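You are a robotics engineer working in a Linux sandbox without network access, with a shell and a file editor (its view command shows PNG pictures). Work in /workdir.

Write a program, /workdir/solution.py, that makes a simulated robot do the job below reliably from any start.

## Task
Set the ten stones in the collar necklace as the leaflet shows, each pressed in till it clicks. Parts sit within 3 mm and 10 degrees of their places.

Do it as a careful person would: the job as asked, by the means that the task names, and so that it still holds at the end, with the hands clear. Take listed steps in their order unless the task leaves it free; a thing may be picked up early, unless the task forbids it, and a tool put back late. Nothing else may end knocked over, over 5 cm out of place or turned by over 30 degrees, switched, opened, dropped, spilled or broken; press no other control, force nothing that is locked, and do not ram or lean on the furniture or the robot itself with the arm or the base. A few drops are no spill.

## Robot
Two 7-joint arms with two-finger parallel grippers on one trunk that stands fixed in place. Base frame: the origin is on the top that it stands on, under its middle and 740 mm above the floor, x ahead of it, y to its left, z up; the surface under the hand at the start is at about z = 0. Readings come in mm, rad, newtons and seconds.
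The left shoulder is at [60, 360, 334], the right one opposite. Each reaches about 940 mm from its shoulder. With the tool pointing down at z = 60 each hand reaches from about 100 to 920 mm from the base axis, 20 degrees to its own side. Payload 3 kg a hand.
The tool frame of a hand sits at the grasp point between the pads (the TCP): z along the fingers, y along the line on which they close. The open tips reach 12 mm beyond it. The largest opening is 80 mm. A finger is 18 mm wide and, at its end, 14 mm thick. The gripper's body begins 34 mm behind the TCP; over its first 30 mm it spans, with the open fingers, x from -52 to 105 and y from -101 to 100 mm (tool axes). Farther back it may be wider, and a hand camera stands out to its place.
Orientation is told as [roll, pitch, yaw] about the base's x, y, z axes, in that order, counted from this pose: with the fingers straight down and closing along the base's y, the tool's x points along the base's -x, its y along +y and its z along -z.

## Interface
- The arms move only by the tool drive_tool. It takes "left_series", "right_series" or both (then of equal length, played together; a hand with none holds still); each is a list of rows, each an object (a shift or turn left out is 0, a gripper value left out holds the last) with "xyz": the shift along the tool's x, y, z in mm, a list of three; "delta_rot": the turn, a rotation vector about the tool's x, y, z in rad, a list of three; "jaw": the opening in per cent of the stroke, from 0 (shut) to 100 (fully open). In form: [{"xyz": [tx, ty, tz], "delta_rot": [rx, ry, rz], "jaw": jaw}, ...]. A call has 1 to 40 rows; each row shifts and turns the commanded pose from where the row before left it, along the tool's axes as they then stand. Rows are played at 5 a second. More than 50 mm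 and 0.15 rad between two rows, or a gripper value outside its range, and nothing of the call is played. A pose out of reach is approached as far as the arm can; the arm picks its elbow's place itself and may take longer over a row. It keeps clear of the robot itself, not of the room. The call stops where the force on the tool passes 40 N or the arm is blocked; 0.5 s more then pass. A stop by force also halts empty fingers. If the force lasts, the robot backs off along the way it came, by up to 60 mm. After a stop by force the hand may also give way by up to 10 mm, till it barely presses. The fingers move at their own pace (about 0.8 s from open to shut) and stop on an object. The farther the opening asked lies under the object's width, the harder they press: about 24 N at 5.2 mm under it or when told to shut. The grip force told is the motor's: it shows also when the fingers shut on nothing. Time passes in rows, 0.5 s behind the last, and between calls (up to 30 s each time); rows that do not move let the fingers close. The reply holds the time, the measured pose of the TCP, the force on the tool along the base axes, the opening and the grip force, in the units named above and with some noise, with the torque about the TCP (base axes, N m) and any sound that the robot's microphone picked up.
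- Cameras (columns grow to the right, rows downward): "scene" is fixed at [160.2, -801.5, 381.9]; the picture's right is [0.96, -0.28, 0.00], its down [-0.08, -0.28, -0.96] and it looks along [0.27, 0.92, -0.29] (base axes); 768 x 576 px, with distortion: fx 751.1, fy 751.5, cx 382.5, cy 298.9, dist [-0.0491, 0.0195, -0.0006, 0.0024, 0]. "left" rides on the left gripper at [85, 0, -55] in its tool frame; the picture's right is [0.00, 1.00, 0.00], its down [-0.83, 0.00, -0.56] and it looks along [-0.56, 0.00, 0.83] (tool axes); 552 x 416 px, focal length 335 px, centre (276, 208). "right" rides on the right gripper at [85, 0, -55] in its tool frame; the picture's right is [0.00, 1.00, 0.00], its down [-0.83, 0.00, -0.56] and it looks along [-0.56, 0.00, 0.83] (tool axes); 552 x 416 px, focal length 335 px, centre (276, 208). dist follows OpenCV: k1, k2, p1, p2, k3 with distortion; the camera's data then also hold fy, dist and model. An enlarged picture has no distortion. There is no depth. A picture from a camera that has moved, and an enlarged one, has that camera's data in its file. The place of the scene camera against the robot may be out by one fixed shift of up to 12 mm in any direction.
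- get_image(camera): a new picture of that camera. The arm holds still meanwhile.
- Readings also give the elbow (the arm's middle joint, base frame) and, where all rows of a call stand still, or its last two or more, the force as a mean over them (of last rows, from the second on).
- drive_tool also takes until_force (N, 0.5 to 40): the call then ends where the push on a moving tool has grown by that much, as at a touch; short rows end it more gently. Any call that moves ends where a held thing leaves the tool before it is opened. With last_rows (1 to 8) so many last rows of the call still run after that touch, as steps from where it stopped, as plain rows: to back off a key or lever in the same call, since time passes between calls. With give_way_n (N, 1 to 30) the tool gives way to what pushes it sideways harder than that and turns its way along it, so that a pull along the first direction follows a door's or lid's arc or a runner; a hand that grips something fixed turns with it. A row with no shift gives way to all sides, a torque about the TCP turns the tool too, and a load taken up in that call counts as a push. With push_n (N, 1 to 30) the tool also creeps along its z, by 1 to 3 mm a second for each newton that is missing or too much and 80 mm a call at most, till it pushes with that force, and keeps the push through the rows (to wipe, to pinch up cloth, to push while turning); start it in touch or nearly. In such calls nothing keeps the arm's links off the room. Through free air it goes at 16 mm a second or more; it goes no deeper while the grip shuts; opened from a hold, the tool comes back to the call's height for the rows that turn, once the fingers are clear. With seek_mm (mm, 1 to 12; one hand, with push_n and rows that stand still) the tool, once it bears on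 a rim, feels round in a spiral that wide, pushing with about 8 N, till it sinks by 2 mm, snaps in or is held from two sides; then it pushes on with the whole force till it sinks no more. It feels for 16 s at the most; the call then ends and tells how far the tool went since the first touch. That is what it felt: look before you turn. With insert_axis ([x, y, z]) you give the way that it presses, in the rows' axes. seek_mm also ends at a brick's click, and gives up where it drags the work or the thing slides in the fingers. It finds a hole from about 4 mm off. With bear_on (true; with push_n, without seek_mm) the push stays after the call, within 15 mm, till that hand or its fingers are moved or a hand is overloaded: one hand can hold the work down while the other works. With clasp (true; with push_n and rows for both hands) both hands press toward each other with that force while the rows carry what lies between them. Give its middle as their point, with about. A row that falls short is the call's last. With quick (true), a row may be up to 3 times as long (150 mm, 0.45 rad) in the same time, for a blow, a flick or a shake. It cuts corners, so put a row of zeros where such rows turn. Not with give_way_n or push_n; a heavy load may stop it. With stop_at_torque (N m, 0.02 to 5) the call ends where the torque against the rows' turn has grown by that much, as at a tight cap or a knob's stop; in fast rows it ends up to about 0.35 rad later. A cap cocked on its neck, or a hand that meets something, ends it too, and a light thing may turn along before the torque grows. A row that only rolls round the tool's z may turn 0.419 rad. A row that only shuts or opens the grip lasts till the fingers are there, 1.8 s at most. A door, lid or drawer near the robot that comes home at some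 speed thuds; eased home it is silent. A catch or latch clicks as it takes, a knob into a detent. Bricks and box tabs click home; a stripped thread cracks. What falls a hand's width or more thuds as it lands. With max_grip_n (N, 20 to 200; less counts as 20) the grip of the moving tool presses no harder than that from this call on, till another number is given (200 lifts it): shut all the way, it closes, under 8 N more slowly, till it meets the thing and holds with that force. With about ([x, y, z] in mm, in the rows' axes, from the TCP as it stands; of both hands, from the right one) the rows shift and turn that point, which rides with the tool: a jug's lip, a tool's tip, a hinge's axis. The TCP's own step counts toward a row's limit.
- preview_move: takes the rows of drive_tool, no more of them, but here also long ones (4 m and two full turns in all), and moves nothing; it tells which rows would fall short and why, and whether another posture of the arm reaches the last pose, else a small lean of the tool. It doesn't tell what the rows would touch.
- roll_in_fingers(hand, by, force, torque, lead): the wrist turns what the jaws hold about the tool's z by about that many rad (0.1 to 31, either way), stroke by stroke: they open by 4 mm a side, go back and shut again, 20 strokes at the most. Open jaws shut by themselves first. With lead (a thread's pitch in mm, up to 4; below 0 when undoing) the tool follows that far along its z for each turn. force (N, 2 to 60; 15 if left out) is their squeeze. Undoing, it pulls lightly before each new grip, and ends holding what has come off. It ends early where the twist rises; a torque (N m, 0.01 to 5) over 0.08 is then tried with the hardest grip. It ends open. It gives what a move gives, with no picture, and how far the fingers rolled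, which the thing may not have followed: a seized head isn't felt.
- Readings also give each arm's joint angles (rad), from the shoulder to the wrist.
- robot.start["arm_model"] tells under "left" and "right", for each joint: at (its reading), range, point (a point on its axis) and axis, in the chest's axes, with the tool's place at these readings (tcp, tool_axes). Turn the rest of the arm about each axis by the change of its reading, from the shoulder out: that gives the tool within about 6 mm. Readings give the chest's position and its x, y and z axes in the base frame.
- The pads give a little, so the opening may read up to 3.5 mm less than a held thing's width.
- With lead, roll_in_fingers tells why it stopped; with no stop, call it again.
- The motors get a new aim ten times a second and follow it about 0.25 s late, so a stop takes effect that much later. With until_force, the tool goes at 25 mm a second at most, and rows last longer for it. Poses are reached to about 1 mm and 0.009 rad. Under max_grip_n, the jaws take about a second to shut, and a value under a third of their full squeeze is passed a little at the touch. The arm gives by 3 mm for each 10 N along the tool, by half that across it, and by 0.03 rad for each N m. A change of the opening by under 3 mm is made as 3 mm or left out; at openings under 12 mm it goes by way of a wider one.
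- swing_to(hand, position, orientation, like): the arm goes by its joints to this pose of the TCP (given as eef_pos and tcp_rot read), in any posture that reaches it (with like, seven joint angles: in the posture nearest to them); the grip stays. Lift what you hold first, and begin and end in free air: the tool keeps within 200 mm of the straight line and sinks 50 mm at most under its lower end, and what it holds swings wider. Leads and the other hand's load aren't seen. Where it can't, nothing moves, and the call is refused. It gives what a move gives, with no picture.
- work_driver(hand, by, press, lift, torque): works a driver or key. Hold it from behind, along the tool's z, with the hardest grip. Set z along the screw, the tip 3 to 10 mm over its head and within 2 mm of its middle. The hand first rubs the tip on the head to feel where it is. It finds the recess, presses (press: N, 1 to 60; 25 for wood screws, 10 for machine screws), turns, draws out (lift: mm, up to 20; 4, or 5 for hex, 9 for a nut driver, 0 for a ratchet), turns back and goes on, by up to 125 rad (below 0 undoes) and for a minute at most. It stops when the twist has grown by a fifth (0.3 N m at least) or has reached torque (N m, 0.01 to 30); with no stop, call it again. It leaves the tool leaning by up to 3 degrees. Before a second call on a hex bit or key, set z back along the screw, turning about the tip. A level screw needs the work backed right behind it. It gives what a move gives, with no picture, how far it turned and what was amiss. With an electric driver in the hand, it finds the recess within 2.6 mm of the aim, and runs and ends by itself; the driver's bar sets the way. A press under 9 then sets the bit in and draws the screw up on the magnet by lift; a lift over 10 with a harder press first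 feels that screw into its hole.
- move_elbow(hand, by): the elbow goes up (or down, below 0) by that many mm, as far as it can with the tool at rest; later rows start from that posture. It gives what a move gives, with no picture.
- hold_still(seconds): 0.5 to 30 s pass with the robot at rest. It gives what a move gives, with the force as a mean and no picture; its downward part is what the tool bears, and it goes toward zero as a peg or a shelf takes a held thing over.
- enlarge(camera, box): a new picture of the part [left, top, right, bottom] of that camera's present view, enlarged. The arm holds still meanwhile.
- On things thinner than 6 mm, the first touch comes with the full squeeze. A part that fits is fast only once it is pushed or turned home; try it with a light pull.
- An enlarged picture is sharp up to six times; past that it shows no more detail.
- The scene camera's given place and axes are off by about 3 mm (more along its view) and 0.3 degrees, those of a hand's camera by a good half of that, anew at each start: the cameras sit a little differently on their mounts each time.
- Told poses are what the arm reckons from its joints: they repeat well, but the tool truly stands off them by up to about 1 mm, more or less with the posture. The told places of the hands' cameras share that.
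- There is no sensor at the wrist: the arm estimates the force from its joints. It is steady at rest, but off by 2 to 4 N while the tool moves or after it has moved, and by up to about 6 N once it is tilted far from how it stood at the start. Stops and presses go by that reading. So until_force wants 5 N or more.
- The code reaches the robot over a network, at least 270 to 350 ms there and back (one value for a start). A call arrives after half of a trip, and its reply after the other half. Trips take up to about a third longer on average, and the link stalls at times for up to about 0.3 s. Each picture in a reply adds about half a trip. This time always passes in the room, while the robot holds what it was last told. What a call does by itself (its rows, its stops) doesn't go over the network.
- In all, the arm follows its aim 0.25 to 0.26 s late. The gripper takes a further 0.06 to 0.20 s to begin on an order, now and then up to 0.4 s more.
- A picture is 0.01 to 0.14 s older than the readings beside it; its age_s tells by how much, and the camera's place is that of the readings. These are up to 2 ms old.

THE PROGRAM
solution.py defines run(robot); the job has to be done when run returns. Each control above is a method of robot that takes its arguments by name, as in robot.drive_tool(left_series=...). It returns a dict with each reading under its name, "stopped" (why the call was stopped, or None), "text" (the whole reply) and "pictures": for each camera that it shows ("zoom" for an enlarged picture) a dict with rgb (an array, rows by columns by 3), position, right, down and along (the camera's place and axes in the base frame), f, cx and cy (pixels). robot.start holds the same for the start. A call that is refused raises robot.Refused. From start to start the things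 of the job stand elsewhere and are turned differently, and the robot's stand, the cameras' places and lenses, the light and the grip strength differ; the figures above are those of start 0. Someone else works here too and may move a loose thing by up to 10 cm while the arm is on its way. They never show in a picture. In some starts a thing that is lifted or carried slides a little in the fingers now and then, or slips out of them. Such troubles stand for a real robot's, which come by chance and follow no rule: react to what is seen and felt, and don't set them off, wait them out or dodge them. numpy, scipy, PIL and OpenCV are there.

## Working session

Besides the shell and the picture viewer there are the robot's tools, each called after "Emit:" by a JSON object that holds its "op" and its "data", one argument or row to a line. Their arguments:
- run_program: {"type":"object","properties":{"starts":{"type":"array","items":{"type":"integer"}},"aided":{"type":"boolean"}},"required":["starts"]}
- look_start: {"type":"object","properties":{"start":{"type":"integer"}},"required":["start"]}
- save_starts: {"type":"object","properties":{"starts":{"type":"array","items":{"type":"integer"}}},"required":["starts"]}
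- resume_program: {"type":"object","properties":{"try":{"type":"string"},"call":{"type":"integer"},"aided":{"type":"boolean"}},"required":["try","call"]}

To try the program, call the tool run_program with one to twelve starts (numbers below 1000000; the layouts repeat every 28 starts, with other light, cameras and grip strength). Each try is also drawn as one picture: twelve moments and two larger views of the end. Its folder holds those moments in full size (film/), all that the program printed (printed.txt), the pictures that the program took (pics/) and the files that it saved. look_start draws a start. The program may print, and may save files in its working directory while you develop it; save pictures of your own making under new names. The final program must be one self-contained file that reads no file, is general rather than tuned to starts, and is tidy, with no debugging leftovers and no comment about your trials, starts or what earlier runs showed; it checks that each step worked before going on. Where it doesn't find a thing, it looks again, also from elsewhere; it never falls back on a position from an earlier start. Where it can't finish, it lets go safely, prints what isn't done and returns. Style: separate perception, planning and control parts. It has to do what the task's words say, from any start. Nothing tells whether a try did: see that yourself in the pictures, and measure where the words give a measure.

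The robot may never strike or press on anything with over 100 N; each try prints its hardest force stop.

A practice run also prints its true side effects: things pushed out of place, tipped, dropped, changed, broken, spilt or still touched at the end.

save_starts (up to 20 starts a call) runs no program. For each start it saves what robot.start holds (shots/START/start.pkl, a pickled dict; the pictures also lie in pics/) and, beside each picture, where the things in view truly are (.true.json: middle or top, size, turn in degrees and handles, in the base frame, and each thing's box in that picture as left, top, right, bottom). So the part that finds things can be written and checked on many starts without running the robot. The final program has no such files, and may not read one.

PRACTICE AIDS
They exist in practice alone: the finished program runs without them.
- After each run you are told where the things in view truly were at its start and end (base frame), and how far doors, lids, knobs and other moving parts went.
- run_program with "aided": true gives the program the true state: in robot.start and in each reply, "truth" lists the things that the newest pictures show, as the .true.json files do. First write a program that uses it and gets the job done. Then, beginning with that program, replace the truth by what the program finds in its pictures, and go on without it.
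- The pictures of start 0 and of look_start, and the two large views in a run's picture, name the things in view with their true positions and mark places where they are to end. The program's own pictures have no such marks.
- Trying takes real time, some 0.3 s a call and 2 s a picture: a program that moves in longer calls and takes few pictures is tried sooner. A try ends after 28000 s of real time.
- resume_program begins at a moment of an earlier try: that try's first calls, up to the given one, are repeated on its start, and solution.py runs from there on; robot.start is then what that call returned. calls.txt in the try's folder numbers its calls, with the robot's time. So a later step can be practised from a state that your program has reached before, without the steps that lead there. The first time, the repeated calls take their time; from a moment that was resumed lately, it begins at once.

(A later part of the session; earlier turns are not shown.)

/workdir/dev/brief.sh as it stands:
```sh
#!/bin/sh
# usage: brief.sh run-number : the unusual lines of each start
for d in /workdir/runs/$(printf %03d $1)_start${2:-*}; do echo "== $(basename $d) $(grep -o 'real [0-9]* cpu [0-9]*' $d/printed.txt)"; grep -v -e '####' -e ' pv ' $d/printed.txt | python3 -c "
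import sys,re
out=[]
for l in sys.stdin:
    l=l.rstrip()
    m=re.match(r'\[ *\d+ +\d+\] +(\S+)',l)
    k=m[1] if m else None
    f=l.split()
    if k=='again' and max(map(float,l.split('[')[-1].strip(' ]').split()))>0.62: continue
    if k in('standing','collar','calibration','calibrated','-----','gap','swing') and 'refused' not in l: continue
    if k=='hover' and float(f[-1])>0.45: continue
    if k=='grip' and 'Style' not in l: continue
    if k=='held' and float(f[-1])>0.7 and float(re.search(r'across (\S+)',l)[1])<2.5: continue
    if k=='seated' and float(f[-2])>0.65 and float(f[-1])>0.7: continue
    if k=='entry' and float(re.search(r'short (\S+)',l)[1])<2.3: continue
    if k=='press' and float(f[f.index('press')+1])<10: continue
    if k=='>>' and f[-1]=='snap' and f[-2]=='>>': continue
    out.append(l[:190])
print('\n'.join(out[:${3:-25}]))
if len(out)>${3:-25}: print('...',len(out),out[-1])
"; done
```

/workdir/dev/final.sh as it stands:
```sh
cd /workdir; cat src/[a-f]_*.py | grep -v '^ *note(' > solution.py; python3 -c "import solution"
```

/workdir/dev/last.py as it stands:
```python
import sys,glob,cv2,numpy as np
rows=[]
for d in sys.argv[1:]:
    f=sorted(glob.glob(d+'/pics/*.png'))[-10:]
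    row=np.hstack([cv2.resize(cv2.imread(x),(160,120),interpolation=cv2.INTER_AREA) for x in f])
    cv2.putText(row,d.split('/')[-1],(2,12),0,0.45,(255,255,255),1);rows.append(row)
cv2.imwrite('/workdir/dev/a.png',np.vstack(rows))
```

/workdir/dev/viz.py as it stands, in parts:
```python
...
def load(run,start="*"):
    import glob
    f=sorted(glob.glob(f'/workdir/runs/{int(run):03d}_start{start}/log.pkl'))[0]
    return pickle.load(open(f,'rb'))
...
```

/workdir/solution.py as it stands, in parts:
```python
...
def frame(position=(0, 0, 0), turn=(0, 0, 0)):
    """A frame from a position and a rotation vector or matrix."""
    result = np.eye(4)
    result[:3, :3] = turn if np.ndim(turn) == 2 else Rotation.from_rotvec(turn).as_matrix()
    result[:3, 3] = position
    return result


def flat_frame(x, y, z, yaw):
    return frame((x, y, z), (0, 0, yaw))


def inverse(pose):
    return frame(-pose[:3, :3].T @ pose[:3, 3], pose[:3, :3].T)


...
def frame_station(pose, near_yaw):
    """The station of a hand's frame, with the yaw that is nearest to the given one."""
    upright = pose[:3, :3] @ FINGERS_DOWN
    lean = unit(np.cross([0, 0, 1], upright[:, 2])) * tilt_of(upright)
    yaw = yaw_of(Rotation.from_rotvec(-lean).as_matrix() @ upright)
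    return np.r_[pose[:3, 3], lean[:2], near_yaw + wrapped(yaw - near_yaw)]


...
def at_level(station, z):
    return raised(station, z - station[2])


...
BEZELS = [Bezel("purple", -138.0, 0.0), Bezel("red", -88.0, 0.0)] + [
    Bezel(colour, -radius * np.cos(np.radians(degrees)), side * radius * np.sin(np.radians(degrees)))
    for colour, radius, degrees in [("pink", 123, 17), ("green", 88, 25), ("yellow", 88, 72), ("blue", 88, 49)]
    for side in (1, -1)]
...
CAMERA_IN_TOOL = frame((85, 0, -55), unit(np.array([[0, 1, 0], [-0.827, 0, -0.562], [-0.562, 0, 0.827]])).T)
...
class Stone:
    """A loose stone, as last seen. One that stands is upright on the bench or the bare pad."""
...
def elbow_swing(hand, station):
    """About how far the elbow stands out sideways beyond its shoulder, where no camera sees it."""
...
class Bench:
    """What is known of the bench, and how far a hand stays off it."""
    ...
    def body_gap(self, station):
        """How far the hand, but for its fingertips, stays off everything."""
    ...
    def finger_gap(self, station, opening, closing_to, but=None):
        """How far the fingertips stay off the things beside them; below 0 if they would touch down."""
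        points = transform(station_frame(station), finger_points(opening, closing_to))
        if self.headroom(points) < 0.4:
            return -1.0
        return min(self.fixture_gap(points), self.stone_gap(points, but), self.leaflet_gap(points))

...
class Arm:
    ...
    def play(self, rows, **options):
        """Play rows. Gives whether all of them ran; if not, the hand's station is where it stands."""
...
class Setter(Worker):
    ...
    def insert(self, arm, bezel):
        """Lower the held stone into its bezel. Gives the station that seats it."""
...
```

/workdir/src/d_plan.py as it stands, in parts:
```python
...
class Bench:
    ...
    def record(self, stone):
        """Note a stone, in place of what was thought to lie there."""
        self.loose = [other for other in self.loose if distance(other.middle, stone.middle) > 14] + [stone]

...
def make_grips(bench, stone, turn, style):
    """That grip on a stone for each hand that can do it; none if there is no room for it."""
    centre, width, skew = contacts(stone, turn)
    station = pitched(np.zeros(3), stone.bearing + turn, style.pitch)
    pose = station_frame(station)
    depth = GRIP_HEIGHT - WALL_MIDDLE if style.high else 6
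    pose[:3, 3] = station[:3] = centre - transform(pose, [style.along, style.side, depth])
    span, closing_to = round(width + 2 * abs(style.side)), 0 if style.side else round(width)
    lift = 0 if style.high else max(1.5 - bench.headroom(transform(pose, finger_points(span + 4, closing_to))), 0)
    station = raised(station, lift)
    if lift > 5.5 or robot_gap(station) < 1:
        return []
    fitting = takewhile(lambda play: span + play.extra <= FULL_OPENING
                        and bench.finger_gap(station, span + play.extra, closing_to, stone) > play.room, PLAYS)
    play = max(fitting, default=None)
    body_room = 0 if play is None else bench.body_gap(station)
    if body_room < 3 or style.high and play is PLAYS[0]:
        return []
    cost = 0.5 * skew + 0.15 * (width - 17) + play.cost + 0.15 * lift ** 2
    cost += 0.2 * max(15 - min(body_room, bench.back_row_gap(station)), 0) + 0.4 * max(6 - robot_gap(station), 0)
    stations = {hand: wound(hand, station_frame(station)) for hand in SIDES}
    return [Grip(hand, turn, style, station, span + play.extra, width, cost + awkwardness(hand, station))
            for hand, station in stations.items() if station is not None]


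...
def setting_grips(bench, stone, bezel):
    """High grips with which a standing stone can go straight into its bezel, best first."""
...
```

```bash
cd /workdir; python3 - <<'EOF'
import re
for s in (109,111):
    L=[l.split() for l in open(f'runs/028_start{s}/calls.txt')]
    out=[];t0=0
    for n,t,_,k in (l[:4] for l in L):
        t=float(t)
        c={'drive_tool':'d','enlarge':'Z','get_image':'G','preview_move':'p','swing_to':'s'}[k]
        out.append(f'{c}{t-t0:.1f}' if c=='d' else f'[{n}{c}]' if c in 'ZG' else c);t0=t
    print(s,' '.join(out[150:] if s==109 else out[360:]))
EOF
ls runs/028_start109/pics | sed -n '100,140p' | tr '\n' ' '; cat runs/028_start109/pics/$(ls runs/028_start109/pics | grep json | tail -1) | head -c 700
```

```text
109 d2.3 d2.1 [153Z] p d2.8 [156Z] p d1.9 [159Z] [160Z] d1.3 d1.2 d1.9 d1.8 d1.5 d1.5 d2.3 d1.4 [169Z] d1.5 s s p d3.6 [175Z] [176G] p d1.1 d2.3 d2.1 [181Z] p d3.5 [184Z] p d2.0 [187Z] [188Z] d1.3 d1.0 d1.9 d1.9 d1.5 d1.4 d1.9 d1.5 [197Z] p d3.9 [200Z] [201G] p d1.1 d2.2 d2.2 [206Z] p d4.3 [209Z] p d2.3 d1.9 d2.1 d1.0 p d2.0 [217Z] p d1.4 [220Z] p d3.7 [223Z] d1.4 s p d4.4 [228Z] d4.5 s s p d7.3 [234Z] d1.3 s s p d1.8 d2.0 s s d1.9 d1.3 p d4.0 d2.5 d1.8 d1.1 d2.5 d2.3 d2.0 [253Z] d1.6 s s p d2.4 [259Z] [260G] p d1.1 d2.2 d2.1 [265Z] p d3.2 [268Z] p d1.8 [271Z] [272Z] d1.4 d1.1 d1.9 d2.0 d1.4 d2.3 d1.5 [280Z] p d1.9 d2.3 d1.2 s p d6.1 [288Z] [289G] p d1.1 d2.2 d1.9 [294Z] p d4.6 [297Z] p d2.0 [300Z] [301Z] d1.3 d1.1 d1.1 d1.9 d1.9 d1.4 d1.5 d1.9 d1.5 [311Z] d1.4 p d2.0 d2.1 d2.1 s s d1.0 p d3.2 [322Z] [323G] p d1.1 d2.3 d2.0 [328Z] p d3.3 [331Z] p d1.9 [334Z] [335Z] d1.3 d1.1 d1.8 d1.2 d2.0 d1.5 [342Z] p d2.3 d2.0 p d3.8 [348Z] [349G] p d1.1 d2.2 d1.8 [354Z] p d2.9 [357Z] p d1.4 d1.8 d2.1 d1.1 p d2.4 d2.0 d1.7 p d3.6 [369Z]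 [370Z] s s p d2.3 [375Z] [376G] p d1.2 d2.2 d2.2 [381Z] p d2.1 [384Z] p d1.8 [387Z] [388Z] d1.2 d1.1 d1.9 d1.9 d1.5 d1.5 d1.9 d1.4 [397Z] p d2.9 [400Z] [401G] p d1.1 d2.2 d2.2 [406Z] p d2.9 [409Z] p d2.0 [412Z] [413Z] d1.2 d1.1 d1.1 d1.8 d1.9 d1.5 d1.9 d1.4 [422Z] d1.5 s s p d2.1 d2.2 p d3.9 [431Z] [432G] p d1.0 d2.2 d2.1 [437Z] p d3.3 [440Z] p d1.9 [443Z] [444Z] d1.2 d1.1 d1.9 d1.9 d1.5 d1.7 d1.8 d1.5 [453Z] p d1.8 [456Z] [457Z] [458Z] [459Z] [460Z] [461Z] [462Z] [463Z] [464Z] [465Z] p d2.1 s d1.8 d2.1 s s d1.3
111 d1.3 d1.1 d1.9 d1.8 d1.5 d1.9 d1.6 [368Z] p d2.3 d2.2 d1.1 p d4.7 [375Z] [376G] p d1.1 d1.8 d1.2 p d1.8 [383Z] [384G] p d1.1 d2.2 d1.9 [389Z] p d3.7 [392Z] p d1.9 [395Z] [396Z] d1.3 d1.1 d1.1 d1.9 d1.8 d1.5 d1.7 d1.5 [405Z] p d4.2 [408Z] [409G] p d1.1 d2.3 d2.1 [414Z] p d3.7 [417Z] p d1.9 [420Z] [421Z] d1.3 d1.1 d1.1 d1.8 d1.9 d1.5 d1.7 d1.9 d1.4 [431Z] p d1.9 [434Z] [435Z] [436Z] [437Z] [438Z] [439Z] [440Z] [441Z] [442Z] [443Z] p d1.9 d2.0 s d1.8 d1.1
126_zoom.png 131_left.json 131_left.png 132_zoom.json 132_zoom.png 139_zoom.json 139_zoom.png 140_right.json 140_right.png 146_zoom.json 146_zoom.png 149_zoom.json 149_zoom.png 153_zoom.json 153_zoom.png 154_zoom.json 154_zoom.png 165_zoom.json 165_zoom.png 173_zoom.json 173_zoom.png 175_right.json 175_right.png 180_zoom.json 180_zoom.png 184_zoom.json 184_zoom.png 187_zoom.json 187_zoom.png 188_zoom.json 188_zoom.png 198_zoom.json 198_zoom.png 205_zoom.json 205_zoom.png 206_right.json 206_right.png 212_zoom.json 212_zoom.png 215_zoom.json 215_zoom.png {"position": [191.0, 112.7, 217.2], "right": [-0.0009, 1.0, 0.0003], "down": [0.8251, 0.0005, 0.5651], "along": [0.5651, 0.0007, -0.8251], "f": 2012.0, "cx": 864.0, "cy": 91.0, "age_s": 0.021}
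```

```bash
cd /workdir; cat > dev/seq.py <<'EOF'
import sys,glob,cv2,numpy as np
# usage: seq.py DIR call call ...  (pictures by call number)
d=sys.argv[1];want=list(map(int,sys.argv[2:]))
calls=[int(l.split()[0]) for l in open(d+'/calls.txt') if l.split()[3] in('enlarge','get_image')]
f=[x for x in sorted(glob.glob(d+'/pics/*.png')) if not x.split('/')[-1].startswith('000')]
print(len(calls),len(f))
m=dict(zip(calls,f));ims=[]
for c in want:
    im=cv2.resize(cv2.imread(m[c]),(400,300),interpolation=cv2.INTER_AREA);cv2.putText(im,str(c),(4,18),0,0.6,(255,255,255),2);ims.append(im)
while len(ims)%4: ims.append(np.zeros_like(ims[0]))
cv2.imwrite('/workdir/dev/a.png',np.vstack([np.hstack(ims[i:i+4]) for i in range(0,len(ims),4)]))
EOF
python3 dev/seq.py runs/028_start109 209 217 220 223 228 234 253 357; cp dev/a.png dev/b.png; python3 dev/seq.py runs/028_start111 375 376 383 384
```

```text
138 138
143 143
```

View /workdir/dev/b.png

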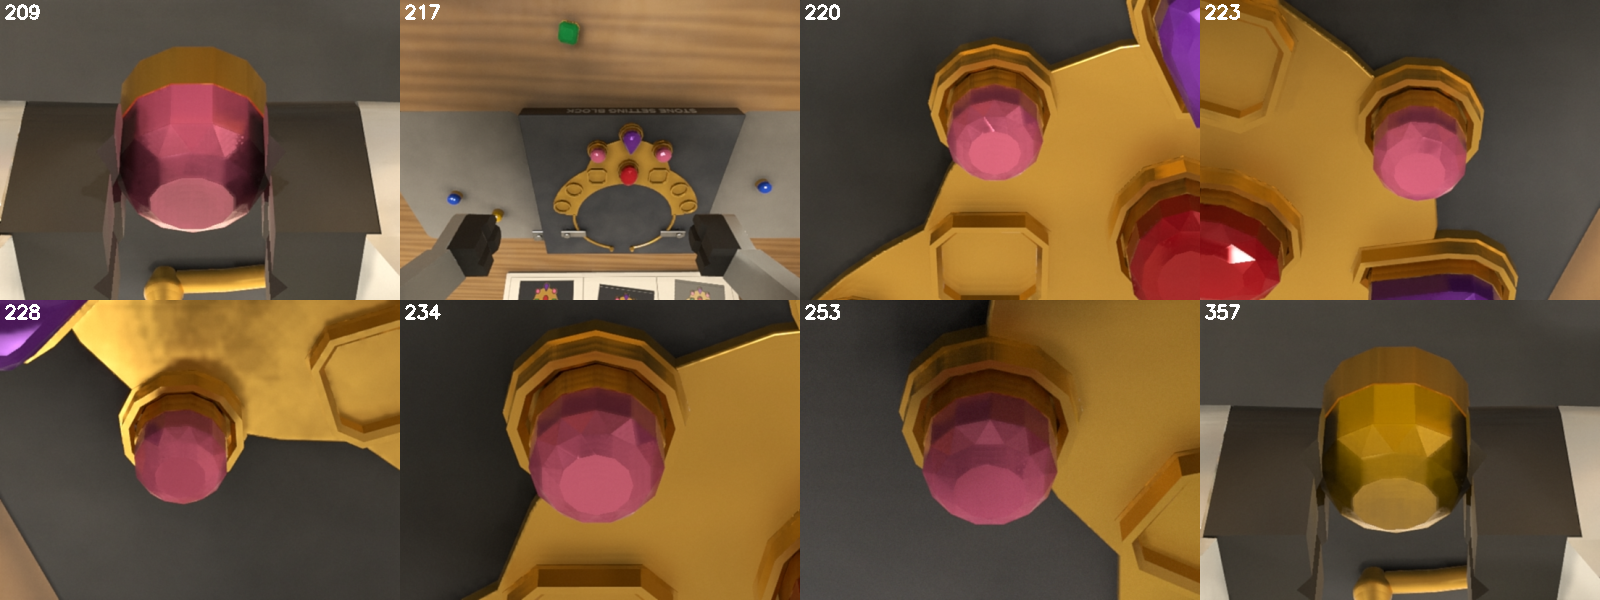

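View /workdir/dev/a.png

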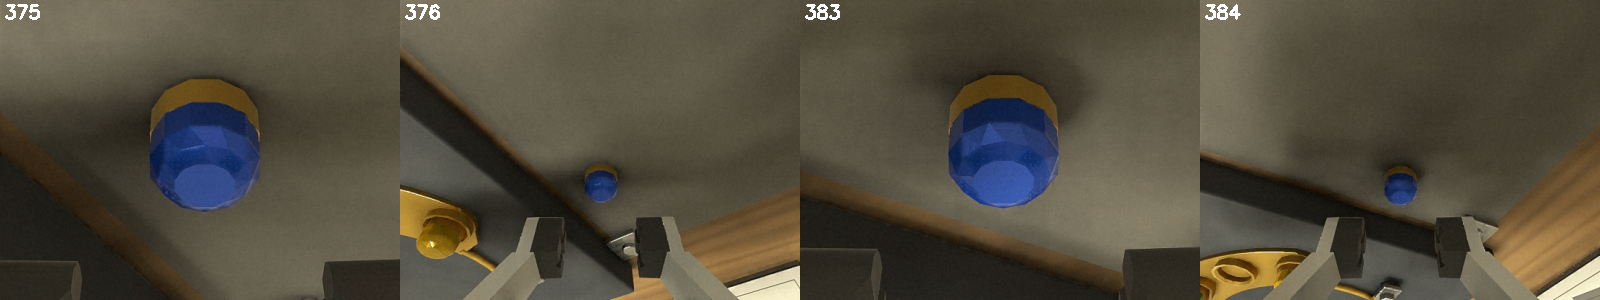

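```bash
cd /workdir; grep -A9 "left blue" runs/029_start111/printed.txt | cut -c1-170 | head -14; python3 - <<'EOF'
import glob,json,numpy as np,pickle,sys
sys.path.insert(0,'/workdir')
import solution as S
from solution import *
d='runs/028_start111'
calls=[int(l.split()[0]) for l in open(d+'/calls.txt') if l.split()[3] in('enlarge','get_image')]
f=[x for x in sorted(glob.glob(d+'/pics/*.json')) if not x.split('/')[-1].startswith('000') and 'true' not in x]
m=dict(zip(calls,f))
for c in (376,384):
    j=json.load(open(m[c]));cam=frame(j['position'],Rotation.from_matrix(np.column_stack([j['right'],j['down'],j['along']])).as_matrix())
    st=frame_station(cam@inverse(CAMERA_IN_TOOL),0);print(c,st.round(2))
    b=Bench(flat_frame(395,-40,0,0),flat_frame(575,-24,0,0));b.filled=BEZELS[:8]
    g=at_level(st,18.8);g[3:5]=0
    print([ (o,round(b.finger_gap(g,o,17),1)) for o in (21,23,27,31)],b.body_gap(g), elbow_swing('left',g))
EOF
sh dev/brief.sh 29; grep elbows runs/029*/printed.txt
```

```text
[278   407] ----- left blue stone
[281   414] grip left [400.59 110.03  18.8    0.     0.    -0.61] 16.4 30 0.57 4 
[283   418] standing blue [400.5 110.2   0.2] 10.5 1.0 0.04 0.98
[283   418] again blue [-0.1  0.2  0. ] [0.97 0.98]
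[287   425] gap 15.3 width 16.4 force 27.0
[288   425] held blue [-0.58 -0.12  0.39] across 0.43 [-0.   0.3 -0.5] 0.9
[290   428] held blue [-0.98  0.    0.73] across 0.26 [-0.2 -0.2 -0.1] 0.91
[292   431] held blue [-0.31 -0.28  0.26] across 0.19 [-0.  -0.1  0.1] 0.91
[293   431] hover collar [0.56 0.23 0.26] 0.76
[297   438] entry [337.95  26.9   42.08   0.     0.01   0.27] short 1.52 [-0.05 -0.4 ] [0.3, 0.3, 2.8]
--
[302   444] seated left blue stone [-0.17  0.16  0.62] [-0.   0.1  0.2] 0.98 0.95
[302   444] ----- right blue stone
[302   444] grip left [ 205.27 -247.98   18.8     0.      0.     -1.88] 16.4 30 2.19 4 
376 [ 4.0058e+02  1.0927e+02  4.5340e+01 -1.0000e-02 -0.0000e+00 -6.1000e-01]
[(21, np.float64(6.0)), (23, np.float64(5.2)), (27, np.float64(3.6)), (31, np.float64(1.9))] 13.799999999999997 -117.4186785864723
384 [399.67 109.91  44.55  -0.    -0.    -1.13]
[(21, np.float64(11.9)), (23, np.float64(11.5)), (27, np.float64(10.7)), (31, np.float64(9.8))] 13.799999999999997 -117.21121950885504
== 029_start109 real 371 cpu 9
[121   172] again red [-0.2  0.1 -0. ] [0.]
middle red stone: the stone is no longer where it was
All ten stones are set.
elbows 408.1 -435.0
== 029_start111 real 346 cpu 9
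[ 91   127]    >> stopped in row 8 (right hand): the held thing left the tool; the commanded pose is now the measured one
middle purple stone: the right hand stopped in row 8 (right hand): the held thing left the tool; the commanded pose is now the measured one
[148   214] again pink [ 0.8 -0.4 -0. ] [0.01]
left pink stone: the stone is no longer where it was
All ten stones are set.
elbows 422.1 -424.0
runs/029_start109/printed.txt:elbows 408.1 -435.0
runs/029_start111/printed.txt:elbows 422.1 -424.0
```

```bash
cd /workdir; python3 - <<'EOF'
def sub(f,a,b):
    s=open(f).read();assert s.count(a)==1,(f,a,s.count(a));open(f,'w').write(s.replace(a,b))
sub('src/d_plan.py','''    cost = 0.5 * skew + 0.15 * (width - 17) + play.cost + 0.15 * lift ** 2
''','''    finger_room = bench.finger_gap(station, span + play.extra, closing_to, stone)
    cost = 0.5 * skew + 0.15 * (width - 17) + play.cost + 0.25 * max(8 - finger_room, 0) + 0.15 * lift ** 2
''')
EOF
sh dev/final.sh; python3 dev/lint.py | head -3; awk 'length>120' solution.py | wc -l; md5sum solution.py; cp solution.py dev/sol_030.py
python3 - <<'EOF'
import sys;sys.path.insert(0,'/workdir')
from solution import *
b=Bench(flat_frame(395,-41.7,0,0),flat_frame(575,-24,0,0));b.filled=BEZELS[:8]
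s=Stone('blue',flat_frame(400.5,110.2,0,np.radians(10)));b.record(s)
for g in setting_grips(b,s,BEZELS[8])[:4]: print(g.hand,g.station.round(2),g.opening,round(g.cost,2),round(b.finger_gap(g.station,g.opening,16,s),1))
EOF
```

```text
unused def run
undefined set()
False ['                    print(f"{bezel}: pressed hard and sitting level, but no click was heard")', '                print(f"{bezel}: {trouble}")', '                print(f"{bezel}: {trouble}")', '        print(f"The job is broken off: {trouble}")', '            print(f"The {arm.hand} hand is not withdrawn: {trouble}")', '    print("Not set: " + ", ".join(map(str, missing)) if missing else "All ten stones are set.")']
0
94d3321d0c2327032b20efa069b5df42  solution.py
left [400.5  110.2   18.8    0.     0.    -1.13] 30 0.6 12.2
left [400.5  110.2   18.8    0.     0.    -0.87] 31 0.72 8.0
left [400.5  110.2   18.8    0.     0.    -1.66] 30 0.81 20.0
left [400.5  110.2   18.8    0.     0.    -1.92] 31 0.9 14.3
```

Emit:
{"op": "run_program", "data": {
  "starts": [280,281,282,283,284,285,286,287,288,289,290,291],
  "aided": false
}}

```text
start 280: the program ran to its end; ended at 528 s after 427 calls; force stops 0; side effects: none; picture: runs/030_start280/film.png
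truly, at the start (base frame, mm): oval stone middle [232.0, -175.0, 8.0], turned -131.0 degrees; pear stone middle [327.0, 254.0, 8.0], turned 114.0 degrees; square stone middle [197.0, 40.0, 8.0], turned 173.0 degrees; round stone middle [503.0, 161.0, 8.0], turned -19.0 degrees; round stone middle [466.0, 245.0, 8.0], turned -84.0 degrees; round stone middle [245.0, -216.0, 8.0], turned -178.0 degrees; square stone middle [166.0, 107.0, 8.0], turned 79.0 degrees; round stone middle [496.0, 307.0, 8.0], turned -97.0 degrees; round stone middle [365.0, -145.0, 8.0], turned -90.0 degrees; round stone middle [397.0, 269.0, 8.0], turned 171.0 degrees; leaflet middle [645.0, 24.0, 133.0], turned -85.0 degrees; sealed paste carton middle [690.0, 460.0, 45.0], turned -86.0 degrees
truly, at the end (base frame, mm): oval stone middle [307.0, 60.0, 31.0], turned -91.0 degrees; pear stone middle [261.0, 60.0, 31.0], turned -90.0 degrees; square stone middle [315.0, 97.0, 31.0], turned 180.0 degrees; round stone middle [337.0, 126.0, 31.0], turned 1.0 degrees; round stone middle [368.0, 144.0, 31.0], turned -90.0 degrees; round stone middle [277.0, 24.0, 31.0], turned -119.0 degrees; square stone middle [315.0, 23.0, 31.0], turned 91.0 degrees; round stone middle [337.0, -6.0, 31.0], turned -121.0 degrees; round stone middle [368.0, -24.0, 31.0], turned -120.0 degrees; round stone middle [277.0, 96.0, 31.0], turned 180.0 degrees; sealed paste carton middle [690.0, 460.0, 45.0], turned -86.0 degrees
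right blue stone: the stone needs another grip
All ten stones are set.

start 281: the program ran to its end; ended at 651 s after 531 calls; force stops 0; side effects: none; picture: runs/030_start281/film.png
truly, at the start (base frame, mm): oval stone middle [357.0, -138.0, 8.0], turned -62.0 degrees; pear stone middle [367.0, 230.0, 8.0], turned -81.0 degrees; square stone middle [160.0, 37.0, 8.0], turned 39.0 degrees; round stone middle [322.0, -208.0, 8.0], turned -167.0 degrees; round stone middle [423.0, 237.0, 8.0], turned 83.0 degrees; round stone middle [202.0, 2.0, 8.0], turned 162.0 degrees; square stone middle [267.0, -352.0, 8.0], turned -177.0 degrees; round stone middle [164.0, 267.0, 8.0], turned 173.0 degrees; round stone middle [256.0, -151.0, 8.0], turned 66.0 degrees; round stone middle [390.0, 142.0, 8.0], turned 169.0 degrees; leaflet middle [611.0, 10.0, 133.0], turned -90.0 degrees; sealed paste carton middle [690.0, 410.0, 45.0], turned -86.0 degrees
truly, at the end (base frame, mm): oval stone middle [307.0, 10.0, 31.0], turned -89.0 degrees; pear stone middle [261.0, 10.0, 31.0], turned -90.0 degrees; square stone middle [315.0, 47.0, 31.0], turned 0.0 degrees; round stone middle [337.0, -56.0, 31.0], turned 150.0 degrees; round stone middle [368.0, 94.0, 31.0], turned 90.0 degrees; round stone middle [277.0, 46.0, 31.0], turned 180.0 degrees; square stone middle [315.0, -27.0, 31.0], turned -180.0 degrees; round stone middle [337.0, 77.0, 31.0], turned 60.0 degrees; round stone middle [368.0, -74.0, 31.0], turned 150.0 degrees; round stone middle [277.0, -26.0, 31.0], turned -90.0 degrees; sealed paste carton middle [690.0, 410.0, 45.0], turned -86.0 degrees
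right pink stone: the left hand stopped in row 11 (left hand): the held thing left the tool; the commanded pose is now the measured one
left green stone: the stone cannot be set as it sits in the fingers
right yellow stone: the stone has shifted in the fingers
left blue stone: the right hand did not get to its place
left blue stone: the right hand stopped in row 8 (right hand): the held thing left the tool; the commanded pose is now the measured one
All ten stones are set.

start 282: the program ran to its end; ended at 518 s after 412 calls; force stops 0; side effects: none; picture: runs/030_start282/film.png
truly, at the start (base frame, mm): oval stone middle [128.0, -140.0, 8.0], turned -79.0 degrees; pear stone middle [337.0, 258.0, 8.0], turned 139.0 degrees; square stone middle [267.0, 144.0, 8.0], turned 154.0 degrees; round stone middle [447.0, -328.0, 8.0], turned 54.0 degrees; round stone middle [324.0, 110.0, 8.0], turned -97.0 degrees; round stone middle [437.0, -235.0, 8.0], turned -71.0 degrees; square stone middle [399.0, -308.0, 8.0], turned -88.0 degrees; round stone middle [396.0, 244.0, 8.0], turned 166.0 degrees; round stone middle [296.0, -192.0, 8.0], turned -24.0 degrees; round stone middle [159.0, 204.0, 8.0], turned -165.0 degrees; leaflet middle [633.0, -127.0, 133.0], turned -92.0 degrees; sealed paste carton middle [690.0, 360.0, 45.0], turned -86.0 degrees
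truly, at the end (base frame, mm): oval stone middle [307.0, -40.0, 31.0], turned 90.0 degrees; pear stone middle [262.0, -40.0, 31.0], turned -90.0 degrees; square stone middle [315.0, -3.0, 31.0], turned 90.0 degrees; round stone middle [337.0, -106.0, 31.0], turned 30.0 degrees; round stone middle [368.0, 44.0, 31.0], turned -60.0 degrees; round stone middle [277.0, -76.0, 31.0], turned -90.0 degrees; square stone middle [315.0, -77.0, 31.0], turned 1.0 degrees; round stone middle [337.0, 27.0, 31.0], turned -150.0 degrees; round stone middle [368.0, -124.0, 31.0], turned 30.0 degrees; round stone middle [277.0, -4.0, 31.0], turned 120.0 degrees; sealed paste carton middle [690.0, 360.0, 45.0], turned -86.0 degrees; leaflet middle [633.0, -127.0, 133.0], turned -92.0 degrees
left green stone: the stone is no longer where it was
All ten stones are set.

start 283: the program ran to its end; ended at 624 s after 510 calls; force stops 0; side effects: none; picture: runs/030_start283/film.png
truly, at the start (base frame, mm): oval stone middle [426.0, -214.0, 8.0], turned 134.0 degrees; pear stone middle [331.0, 162.0, 8.0], turned 147.0 degrees; square stone middle [238.0, 114.0, 8.0], turned -35.0 degrees; round stone middle [355.0, -376.0, 8.0], turned 121.0 degrees; round stone middle [401.0, 147.0, 8.0], turned 105.0 degrees; round stone middle [476.0, -238.0, 8.0], turned -171.0 degrees; square stone middle [333.0, -200.0, 8.0], turned -30.0 degrees; round stone middle [292.0, 285.0, 8.0], turned -133.0 degrees; round stone middle [95.0, -132.0, 8.0], turned -47.0 degrees; round stone middle [402.0, 95.0, 8.0], turned -15.0 degrees; leaflet middle [636.0, 5.0, 133.0], turned -93.0 degrees; sealed paste carton middle [690.0, 360.0, 45.0], turned -86.0 degrees
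truly, at the end (base frame, mm): oval stone middle [307.0, -40.0, 31.0], turned 90.0 degrees; pear stone middle [261.0, -40.0, 31.0], turned -90.0 degrees; square stone middle [315.0, -3.0, 31.0], turned -90.0 degrees; round stone middle [337.0, -106.0, 31.0], turned 90.0 degrees; round stone middle [368.0, 44.0, 31.0], turned 120.0 degrees; round stone middle [277.0, -76.0, 31.0], turned -150.0 degrees; square stone middle [315.0, -77.0, 31.0], turned 1.0 degrees; round stone middle [337.0, 26.0, 31.0], turned 150.0 degrees; round stone middle [368.0, -124.0, 31.0], turned 29.0 degrees; round stone middle [277.0, -4.0, 31.0], turned 60.0 degrees; sealed paste carton middle [690.0, 360.0, 45.0], turned -86.0 degrees
right pink stone: the right hand stopped in row 5 (right hand): the held thing left the tool; the commanded pose is now the measured one
left green stone: the right hand stopped in row 6 (right hand): the held thing left the tool; the commanded pose is now the measured one
All ten stones are set.

start 284: the program ran to its end; ended at 546 s after 488 calls; force stops 0; side effects: none; picture: runs/030_start284/film.png
truly, at the start (base frame, mm): oval stone middle [95.0, -45.0, 8.0], turned -48.0 degrees; pear stone middle [398.0, 287.0, 8.0], turned -54.0 degrees; square stone middle [68.0, 184.0, 8.0], turned -36.0 degrees; round stone middle [157.0, -144.0, 8.0], turned 52.0 degrees; round stone middle [473.0, 74.0, 8.0], turned 161.0 degrees; round stone middle [418.0, -223.0, 8.0], turned -108.0 degrees; square stone middle [378.0, -178.0, 8.0], turned 128.0 degrees; round stone middle [452.0, 232.0, 8.0], turned -37.0 degrees; round stone middle [296.0, -145.0, 8.0], turned 48.0 degrees; round stone middle [328.0, 203.0, 8.0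], turned 51.0 degrees; leaflet middle [605.0, 54.0, 133.0], turned -89.0 degrees; sealed paste carton middle [640.0, 410.0, 45.0], turned -86.0 degrees
truly, at the end (base frame, mm): oval stone middle [257.0, 10.0, 31.0], turned 90.0 degrees; pear stone middle [211.0, 10.0, 32.0], turned -91.0 degrees; square stone middle [265.0, 47.0, 31.0], turned -90.0 degrees; round stone middle [287.0, -56.0, 31.0], turned 120.0 degrees; round stone middle [318.0, 94.0, 31.0], turned -179.0 degrees; round stone middle [227.0, -26.0, 31.0], turned -120.0 degrees; square stone middle [265.0, -27.0, 31.0], turned -180.0 degrees; round stone middle [287.0, 77.0, 31.0], turned -30.0 degrees; round stone middle [318.0, -74.0, 31.0], turned 0.0 degrees; round stone middle [227.0, 46.0, 31.0], turned 30.0 degrees; sealed paste carton middle [640.0, 410.0, 45.0], turned -86.0 degrees
left yellow stone: the stone is no longer where it was
All ten stones are set.

start 285: the program ran to its end; ended at 605 s after 464 calls; force stops 0; side effects: none; picture: runs/030_start285/film.png
truly, at the start (base frame, mm): oval stone middle [374.0, -157.0, 8.0], turned -69.0 degrees; pear stone middle [464.0, -38.0, 8.0], turned 54.0 degrees; square stone middle [353.0, 173.0, 8.0], turned -10.0 degrees; round stone middle [127.0, -232.0, 8.0], turned -164.0 degrees; round stone middle [374.0, 224.0, 8.0], turned -36.0 degrees; round stone middle [234.0, -151.0, 8.0], turned 105.0 degrees; square stone middle [129.0, -44.0, 8.0], turned 68.0 degrees; round stone middle [237.0, 291.0, 8.0], turned -70.0 degrees; round stone middle [285.0, -178.0, 8.0], turned -143.0 degrees; round stone middle [336.0, 307.0, 8.0], turned -144.0 degrees; sealed paste carton middle [640.0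, 410.0, 45.0], turned -86.0 degrees; leaflet middle [604.0, -8.0, 133.0], turned -89.0 degrees
truly, at the end (base frame, mm): oval stone middle [257.0, 10.0, 31.0], turned -90.0 degrees; pear stone middle [211.0, 10.0, 31.0], turned -90.0 degrees; square stone middle [265.0, 47.0, 31.0], turned 90.0 degrees; round stone middle [287.0, -56.0, 31.0], turned -60.0 degrees; round stone middle [318.0, 94.0, 31.0], turned -30.0 degrees; round stone middle [227.0, 46.0, 31.0], turned 120.0 degrees; square stone middle [265.0, -27.0, 31.0], turned 90.0 degrees; round stone middle [287.0, 77.0, 31.0], turned -180.0 degrees; round stone middle [318.0, -74.0, 31.0], turned 180.0 degrees; round stone middle [227.0, -26.0, 31.0], turned 150.0 degrees; sealed paste carton middle [640.0, 410.0, 45.0], turned -86.0 degrees
All ten stones are set.

start 286: the program ran to its end; ended at 518 s after 431 calls; force stops 0; side effects: none; picture: runs/030_start286/film.png
truly, at the start (base frame, mm): oval stone middle [509.0, -198.0, 8.0], turned 106.0 degrees; pear stone middle [202.0, -99.0, 8.0], turned -131.0 degrees; square stone middle [199.0, -29.0, 8.0], turned 65.0 degrees; round stone middle [127.0, -197.0, 8.0], turned -12.0 degrees; round stone middle [224.0, 156.0, 8.0], turned -122.0 degrees; round stone middle [312.0, -190.0, 8.0], turned -76.0 degrees; square stone middle [328.0, -323.0, 8.0], turned 94.0 degrees; round stone middle [370.0, 320.0, 8.0], turned 74.0 degrees; round stone middle [168.0, 19.0, 8.0], turned -141.0 degrees; round stone middle [125.0, 141.0, 8.0], turned 76.0 degrees; leaflet middle [649.0, -25.0, 133.0], turned -92.0 degrees; sealed paste carton middle [690.0, 360.0, 45.0], turned -86.0 degrees
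truly, at the end (base frame, mm): oval stone middle [307.0, -40.0, 31.0], turned 90.0 degrees; pear stone middle [262.0, -40.0, 31.0], turned -90.0 degrees; square stone middle [315.0, -3.0, 31.0], turned 90.0 degrees; round stone middle [337.0, -106.0, 31.0], turned 60.0 degrees; round stone middle [368.0, 44.0, 31.0], turned 180.0 degrees; round stone middle [277.0, -4.0, 31.0], turned -121.0 degrees; square stone middle [315.0, -77.0, 31.0], turned 91.0 degrees; round stone middle [337.0, 27.0, 31.0], turned 120.0 degrees; round stone middle [368.0, -124.0, 31.0], turned -60.0 degrees; round stone middle [277.0, -76.0, 31.0], turned -30.0 degrees; sealed paste carton middle [690.0, 360.0, 45.0], turned -86.0 degrees
All ten stones are set.

start 287: the program ran to its end; ended at 517 s after 406 calls; force stops 0; side effects: none; picture: runs/030_start287/film.png
truly, at the start (base frame, mm): oval stone middle [245.0, -182.0, 8.0], turned 146.0 degrees; pear stone middle [449.0, 274.0, 8.0], turned 147.0 degrees; round stone middle [322.0, -141.0, 8.0], turned 29.0 degrees; round stone middle [356.0, 227.0, 8.0], turned 154.0 degrees; round stone middle [234.0, -139.0, 8.0], turned -77.0 degrees; square stone middle [380.0, -99.0, 8.0], turned -129.0 degrees; round stone middle [520.0, 108.0, 8.0], turned -169.0 degrees; round stone middle [497.0, -65.0, 8.0], turned 142.0 degrees; round stone middle [348.0, 406.0, 8.0], turned -156.0 degrees; leaflet middle [661.0, 74.0, 133.0], turned -90.0 degrees; sealed paste carton middle [690.0, 460.0, 45.0], turned -86.0 degrees
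truly, at the end (base frame, mm): oval stone middle [307.0, 60.0, 31.0], turned -90.0 degrees; pear stone middle [261.0, 60.0, 31.0], turned -90.0 degrees; square stone middle [315.0, 97.0, 31.0], turned 180.0 degrees; round stone middle [337.0, -6.0, 31.0], turned -30.0 degrees; round stone middle [368.0, 144.0, 31.0], turned 150.0 degrees; round stone middle [277.0, 96.0, 31.0], turned 1.0 degrees; square stone middle [315.0, 23.0, 31.0], turned -89.0 degrees; round stone middle [337.0, 126.0, 31.0], turned -150.0 degrees; round stone middle [368.0, -24.0, 31.0], turned -179.0 degrees; round stone middle [277.0, 24.0, 31.0], turned -180.0 degrees; sealed paste carton middle [690.0, 460.0, 45.0], turned -86.0 degrees
All ten stones are set.

start 288: the program ran to its end; ended at 536 s after 433 calls; force stops 0; side effects: none; picture: runs/030_start288/film.png
truly, at the start (base frame, mm): oval stone middle [150.0, -186.0, 8.0], turned 91.0 degrees; pear stone middle [164.0, 142.0, 8.0], turned 157.0 degrees; square stone middle [386.0, 285.0, 8.0], turned 86.0 degrees; round stone middle [405.0, -164.0, 8.0], turned -64.0 degrees; round stone middle [341.0, 225.0, 8.0], turned -111.0 degrees; round stone middle [206.0, -71.0, 8.0], turned -19.0 degrees; square stone middle [337.0, -317.0, 8.0], turned 144.0 degrees; round stone middle [193.0, 187.0, 8.0], turned 10.0 degrees; round stone middle [115.0, -19.0, 8.0], turned -101.0 degrees; round stone middle [495.0, 229.0, 8.0], turned -110.0 degrees; leaflet middle [646.0, 51.0, 133.0], turned -89.0 degrees; sealed paste carton middle [690.0, 460.0, 45.0], turned -86.0 degrees; end loop middle [425.0, -556.0, 16.0], turned -90.0 degrees
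truly, at the end (base frame, mm): oval stone middle [307.0, 60.0, 31.0], turned -89.0 degrees; pear stone middle [261.0, 60.0, 31.0], turned -90.0 degrees; square stone middle [315.0, 97.0, 31.0], turned 1.0 degrees; round stone middle [337.0, -6.0, 31.0], turned -120.0 degrees; round stone middle [368.0, 144.0, 31.0], turned -121.0 degrees; round stone middle [277.0, 96.0, 31.0], turned -60.0 degrees; square stone middle [315.0, 23.0, 31.0], turned 180.0 degrees; round stone middle [337.0, 126.0, 31.0], turned -60.0 degrees; round stone middle [368.0, -24.0, 31.0], turned 150.0 degrees; round stone middle [277.0, 24.0, 31.0], turned -120.0 degrees; sealed paste carton middle [690.0, 460.0, 45.0], turned -86.0 degrees
right green stone: the stone cannot be set as it sits in the fingers
All ten stones are set.

start 289: the program ran to its end; ended at 553 s after 447 calls; force stops 0; side effects: none; picture: runs/030_start289/film.png
truly, at the start (base frame, mm): oval stone middle [100.0, -197.0, 8.0], turned 122.0 degrees; pear stone middle [332.0, 132.0, 8.0], turned -14.0 degrees; square stone middle [412.0, 294.0, 8.0], turned -162.0 degrees; round stone middle [371.0, -244.0, 8.0], turned 179.0 degrees; round stone middle [516.0, 220.0, 8.0], turned -73.0 degrees; round stone middle [184.0, -173.0, 8.0], turned -124.0 degrees; square stone middle [305.0, -227.0, 8.0], turned -113.0 degrees; round stone middle [312.0, 173.0, 8.0], turned -96.0 degrees; round stone middle [377.0, -291.0, 8.0], turned 126.0 degrees; round stone middle [455.0, 210.0, 8.0], turned -25.0 degrees; sealed paste carton middle [690.0, 360.0, 45.0], turned -86.0 degrees; leaflet middle [636.0, -81.0, 133.0], turned -95.0 degrees
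truly, at the end (base frame, mm): oval stone middle [307.0, -40.0, 31.0], turned 90.0 degrees; pear stone middle [262.0, -40.0, 31.0], turned -90.0 degrees; square stone middle [315.0, -77.0, 31.0], turned 180.0 degrees; round stone middle [337.0, -106.0, 31.0], turned 120.0 degrees; round stone middle [368.0, 44.0, 31.0], turned -89.0 degrees; round stone middle [277.0, -4.0, 31.0], turned -60.0 degrees; square stone middle [315.0, -3.0, 31.0], turned 0.0 degrees; round stone middle [337.0, 27.0, 31.0], turned -30.0 degrees; round stone middle [368.0, -124.0, 31.0], turned 120.0 degrees; round stone middle [277.0, -76.0, 31.0], turned 0.0 degrees; sealed paste carton middle [690.0, 360.0, 45.0], turned -86.0 degrees; leaflet middle [636.0, -81.0, 133.0], turned -95.0 degrees
All ten stones are set.

start 290: the program ran to its end; ended at 513 s after 429 calls; force stops 0; side effects: none; picture: runs/030_start290/film.png
truly, at the start (base frame, mm): oval stone middle [340.0, -219.0, 8.0], turned -173.0 degrees; pear stone middle [317.0, 128.0, 8.0], turned 97.0 degrees; square stone middle [395.0, 249.0, 8.0], turned 37.0 degrees; round stone middle [485.0, -221.0, 8.0], turned 131.0 degrees; round stone middle [221.0, 119.0, 8.0], turned 179.0 degrees; round stone middle [199.0, -257.0, 8.0], turned -155.0 degrees; square stone middle [523.0, -25.0, 8.0], turned -154.0 degrees; round stone middle [321.0, 172.0, 8.0], turned -88.0 degrees; round stone middle [176.0, -75.0, 8.0], turned -105.0 degrees; round stone middle [143.0, 194.0, 8.0], turned -14.0 degrees; leaflet middle [657.0, -15.0, 133.0], turned -87.0 degrees; sealed paste carton middle [690.0, 360.0, 45.0], turned -86.0 degrees
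truly, at the end (base frame, mm): oval stone middle [307.0, -40.0, 31.0], turned 90.0 degrees; pear stone middle [261.0, -40.0, 31.0], turned -90.0 degrees; square stone middle [315.0, -77.0, 31.0], turned 0.0 degrees; round stone middle [337.0, -106.0, 31.0], turned 90.0 degrees; round stone middle [368.0, 44.0, 31.0], turned 120.0 degrees; round stone middle [277.0, -76.0, 31.0], turned -60.0 degrees; square stone middle [315.0, -3.0, 31.0], turned -90.0 degrees; round stone middle [337.0, 26.0, 31.0], turned -30.0 degrees; round stone middle [368.0, -124.0, 31.0], turned -180.0 degrees; round stone middle [277.0, -4.0, 31.0], turned -90.0 degrees; sealed paste carton middle [690.0, 360.0, 45.0], turned -86.0 degrees
All ten stones are set.

start 291: the program ran to its end; ended at 538 s after 447 calls; force stops 0; side effects: none; picture: runs/030_start291/film.png
truly, at the start (base frame, mm): oval stone middle [308.0, -279.0, 8.0], turned 36.0 degrees; pear stone middle [337.0, 124.0, 8.0], turned -30.0 degrees; square stone middle [523.0, 99.0, 8.0], turned -119.0 degrees; round stone middle [402.0, -229.0, 8.0], turned -158.0 degrees; round stone middle [152.0, 178.0, 8.0], turned -123.0 degrees; round stone middle [328.0, -181.0, 8.0], turned 0.0 degrees; square stone middle [499.0, -200.0, 8.0], turned 76.0 degrees; round stone middle [463.0, 146.0, 8.0], turned 113.0 degrees; round stone middle [271.0, 126.0, 8.0], turned 55.0 degrees; round stone middle [217.0, 76.0, 8.0], turned 64.0 degrees; leaflet middle [650.0, -77.0, 133.0], turned -91.0 degrees; sealed paste carton middle [690.0, 360.0, 45.0], turned -86.0 degrees
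truly, at the end (base frame, mm): oval stone middle [307.0, -40.0, 31.0], turned 90.0 degrees; pear stone middle [261.0, -40.0, 31.0], turned -90.0 degrees; square stone middle [315.0, -3.0, 31.0], turned -90.0 degrees; round stone middle [337.0, -106.0, 31.0], turned 91.0 degrees; round stone middle [368.0, -124.0, 31.0], turned 149.0 degrees; round stone middle [277.0, -76.0, 31.0], turned -60.0 degrees; square stone middle [315.0, -77.0, 31.0], turned -179.0 degrees; round stone middle [337.0, 26.0, 31.0], turned 150.0 degrees; round stone middle [368.0, 44.0, 31.0], turned 90.0 degrees; round stone middle [277.0, -4.0, 31.0], turned 60.0 degrees; sealed paste carton middle [690.0, 360.0, 45.0], turned -86.0 degrees
right blue stone: the right hand stopped in row 7 (right hand): the held thing left the tool; the commanded pose is now the measured one
All ten stones are set.
```

```bash
cd /workdir; cat > dev/calls.py <<'EOF'
import sys
L=[l.split() for l in open(sys.argv[1]+'/calls.txt')]
out=[];t0=0
for n,t,_,k in (l[:4] for l in L):
    t=float(t)
    c={'drive_tool':'d','enlarge':'Z','get_image':'G','preview_move':'p','swing_to':'s'}[k]
    out.append(f'{c}{t-t0:.1f}' if c=='d' else f'[{n}{c}]' if c in 'ZG' else c);t0=t
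print(' '.join(out[int(sys.argv[2]):int(sys.argv[3])]))
EOF
python3 dev/calls.py runs/030_start284 85 200; echo; python3 dev/calls.py runs/030_start281 380 531; python3 dev/last.py runs/030_start*
```

```text
d2.6 [87G] [88Z] [89Z] [90Z] [91Z] s s p d1.8 d2.0 s s p d2.8 [101G] [102Z] [103Z] p d1.7 d2.2 s s p d2.9 [111G] [112Z] p d2.0 d1.6 [116Z] [117G] p d1.1 d2.3 d2.0 [122Z] p d3.6 [125Z] p d2.2 [128Z] [129Z] d1.2 d1.0 d1.8 d1.8 d1.5 d1.8 d1.5 [137Z] d1.5 s s s p d5.3 [144Z] [145G] p d1.0 d2.2 d2.0 [150Z] p d4.9 [153Z] p d1.8 [156Z] [157Z] d1.1 d1.0 d1.1 d1.9 d1.8 d1.5 d2.2 d1.4 [166Z] p d2.3 [169Z] [170G] p d1.0 d2.3 d1.8 [175Z] p d2.9 [178Z] p d2.6 [181Z] [182Z] d1.2 d1.1 d2.0 d1.8 d1.4 d2.3 d1.6 [190Z] p d2.0 s d1.8 d2.1 d1.0 p d3.5 [199Z] [200G]

[381Z] [382Z] d1.2 d1.1 d1.8 d1.9 d1.4 d1.7 d2.0 d1.5 [391Z] p d2.2 s s d2.0 s s d2.0 p d5.8 d1.8 s d1.8 p d2.0 [407Z] [408G] p d1.0 d2.2 d1.9 [413Z] d1.9 p d3.9 d2.1 d1.6 d1.2 d2.0 d1.4 d1.6 s s p d2.0 [427Z] [428G] p d1.1 d2.2 d1.8 [433Z] p d2.3 d1.8 d2.1 d1.2 s s s p d2.0 d2.0 s s d1.5 p d3.7 [450Z] [451Z] s s p d1.9 d1.8 s s d1.6 p d4.2 [462Z] [463G] p d1.1 d2.2 d2.1 [468Z] p d1.9 [471Z] p d1.9 [474Z] [475Z] d1.2 d1.1 d1.8 d1.8 d1.5 d1.6 d1.8 d1.4 [484Z] p d2.9 [487Z] [488G] p d1.1 d2.2 d1.8 [493Z] p d3.2 [496Z] p d1.8 [499Z] [500Z] d1.3 d1.0 d1.9 d1.8 d1.4 d1.9 d1.4 [508Z] p d1.7 [511Z] [512Z] [513Z] [514Z] [515Z] [516Z] [517Z] [518Z] [519Z] [520Z] s s p d1.8 d1.7 s s d1.9 d1.0
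```

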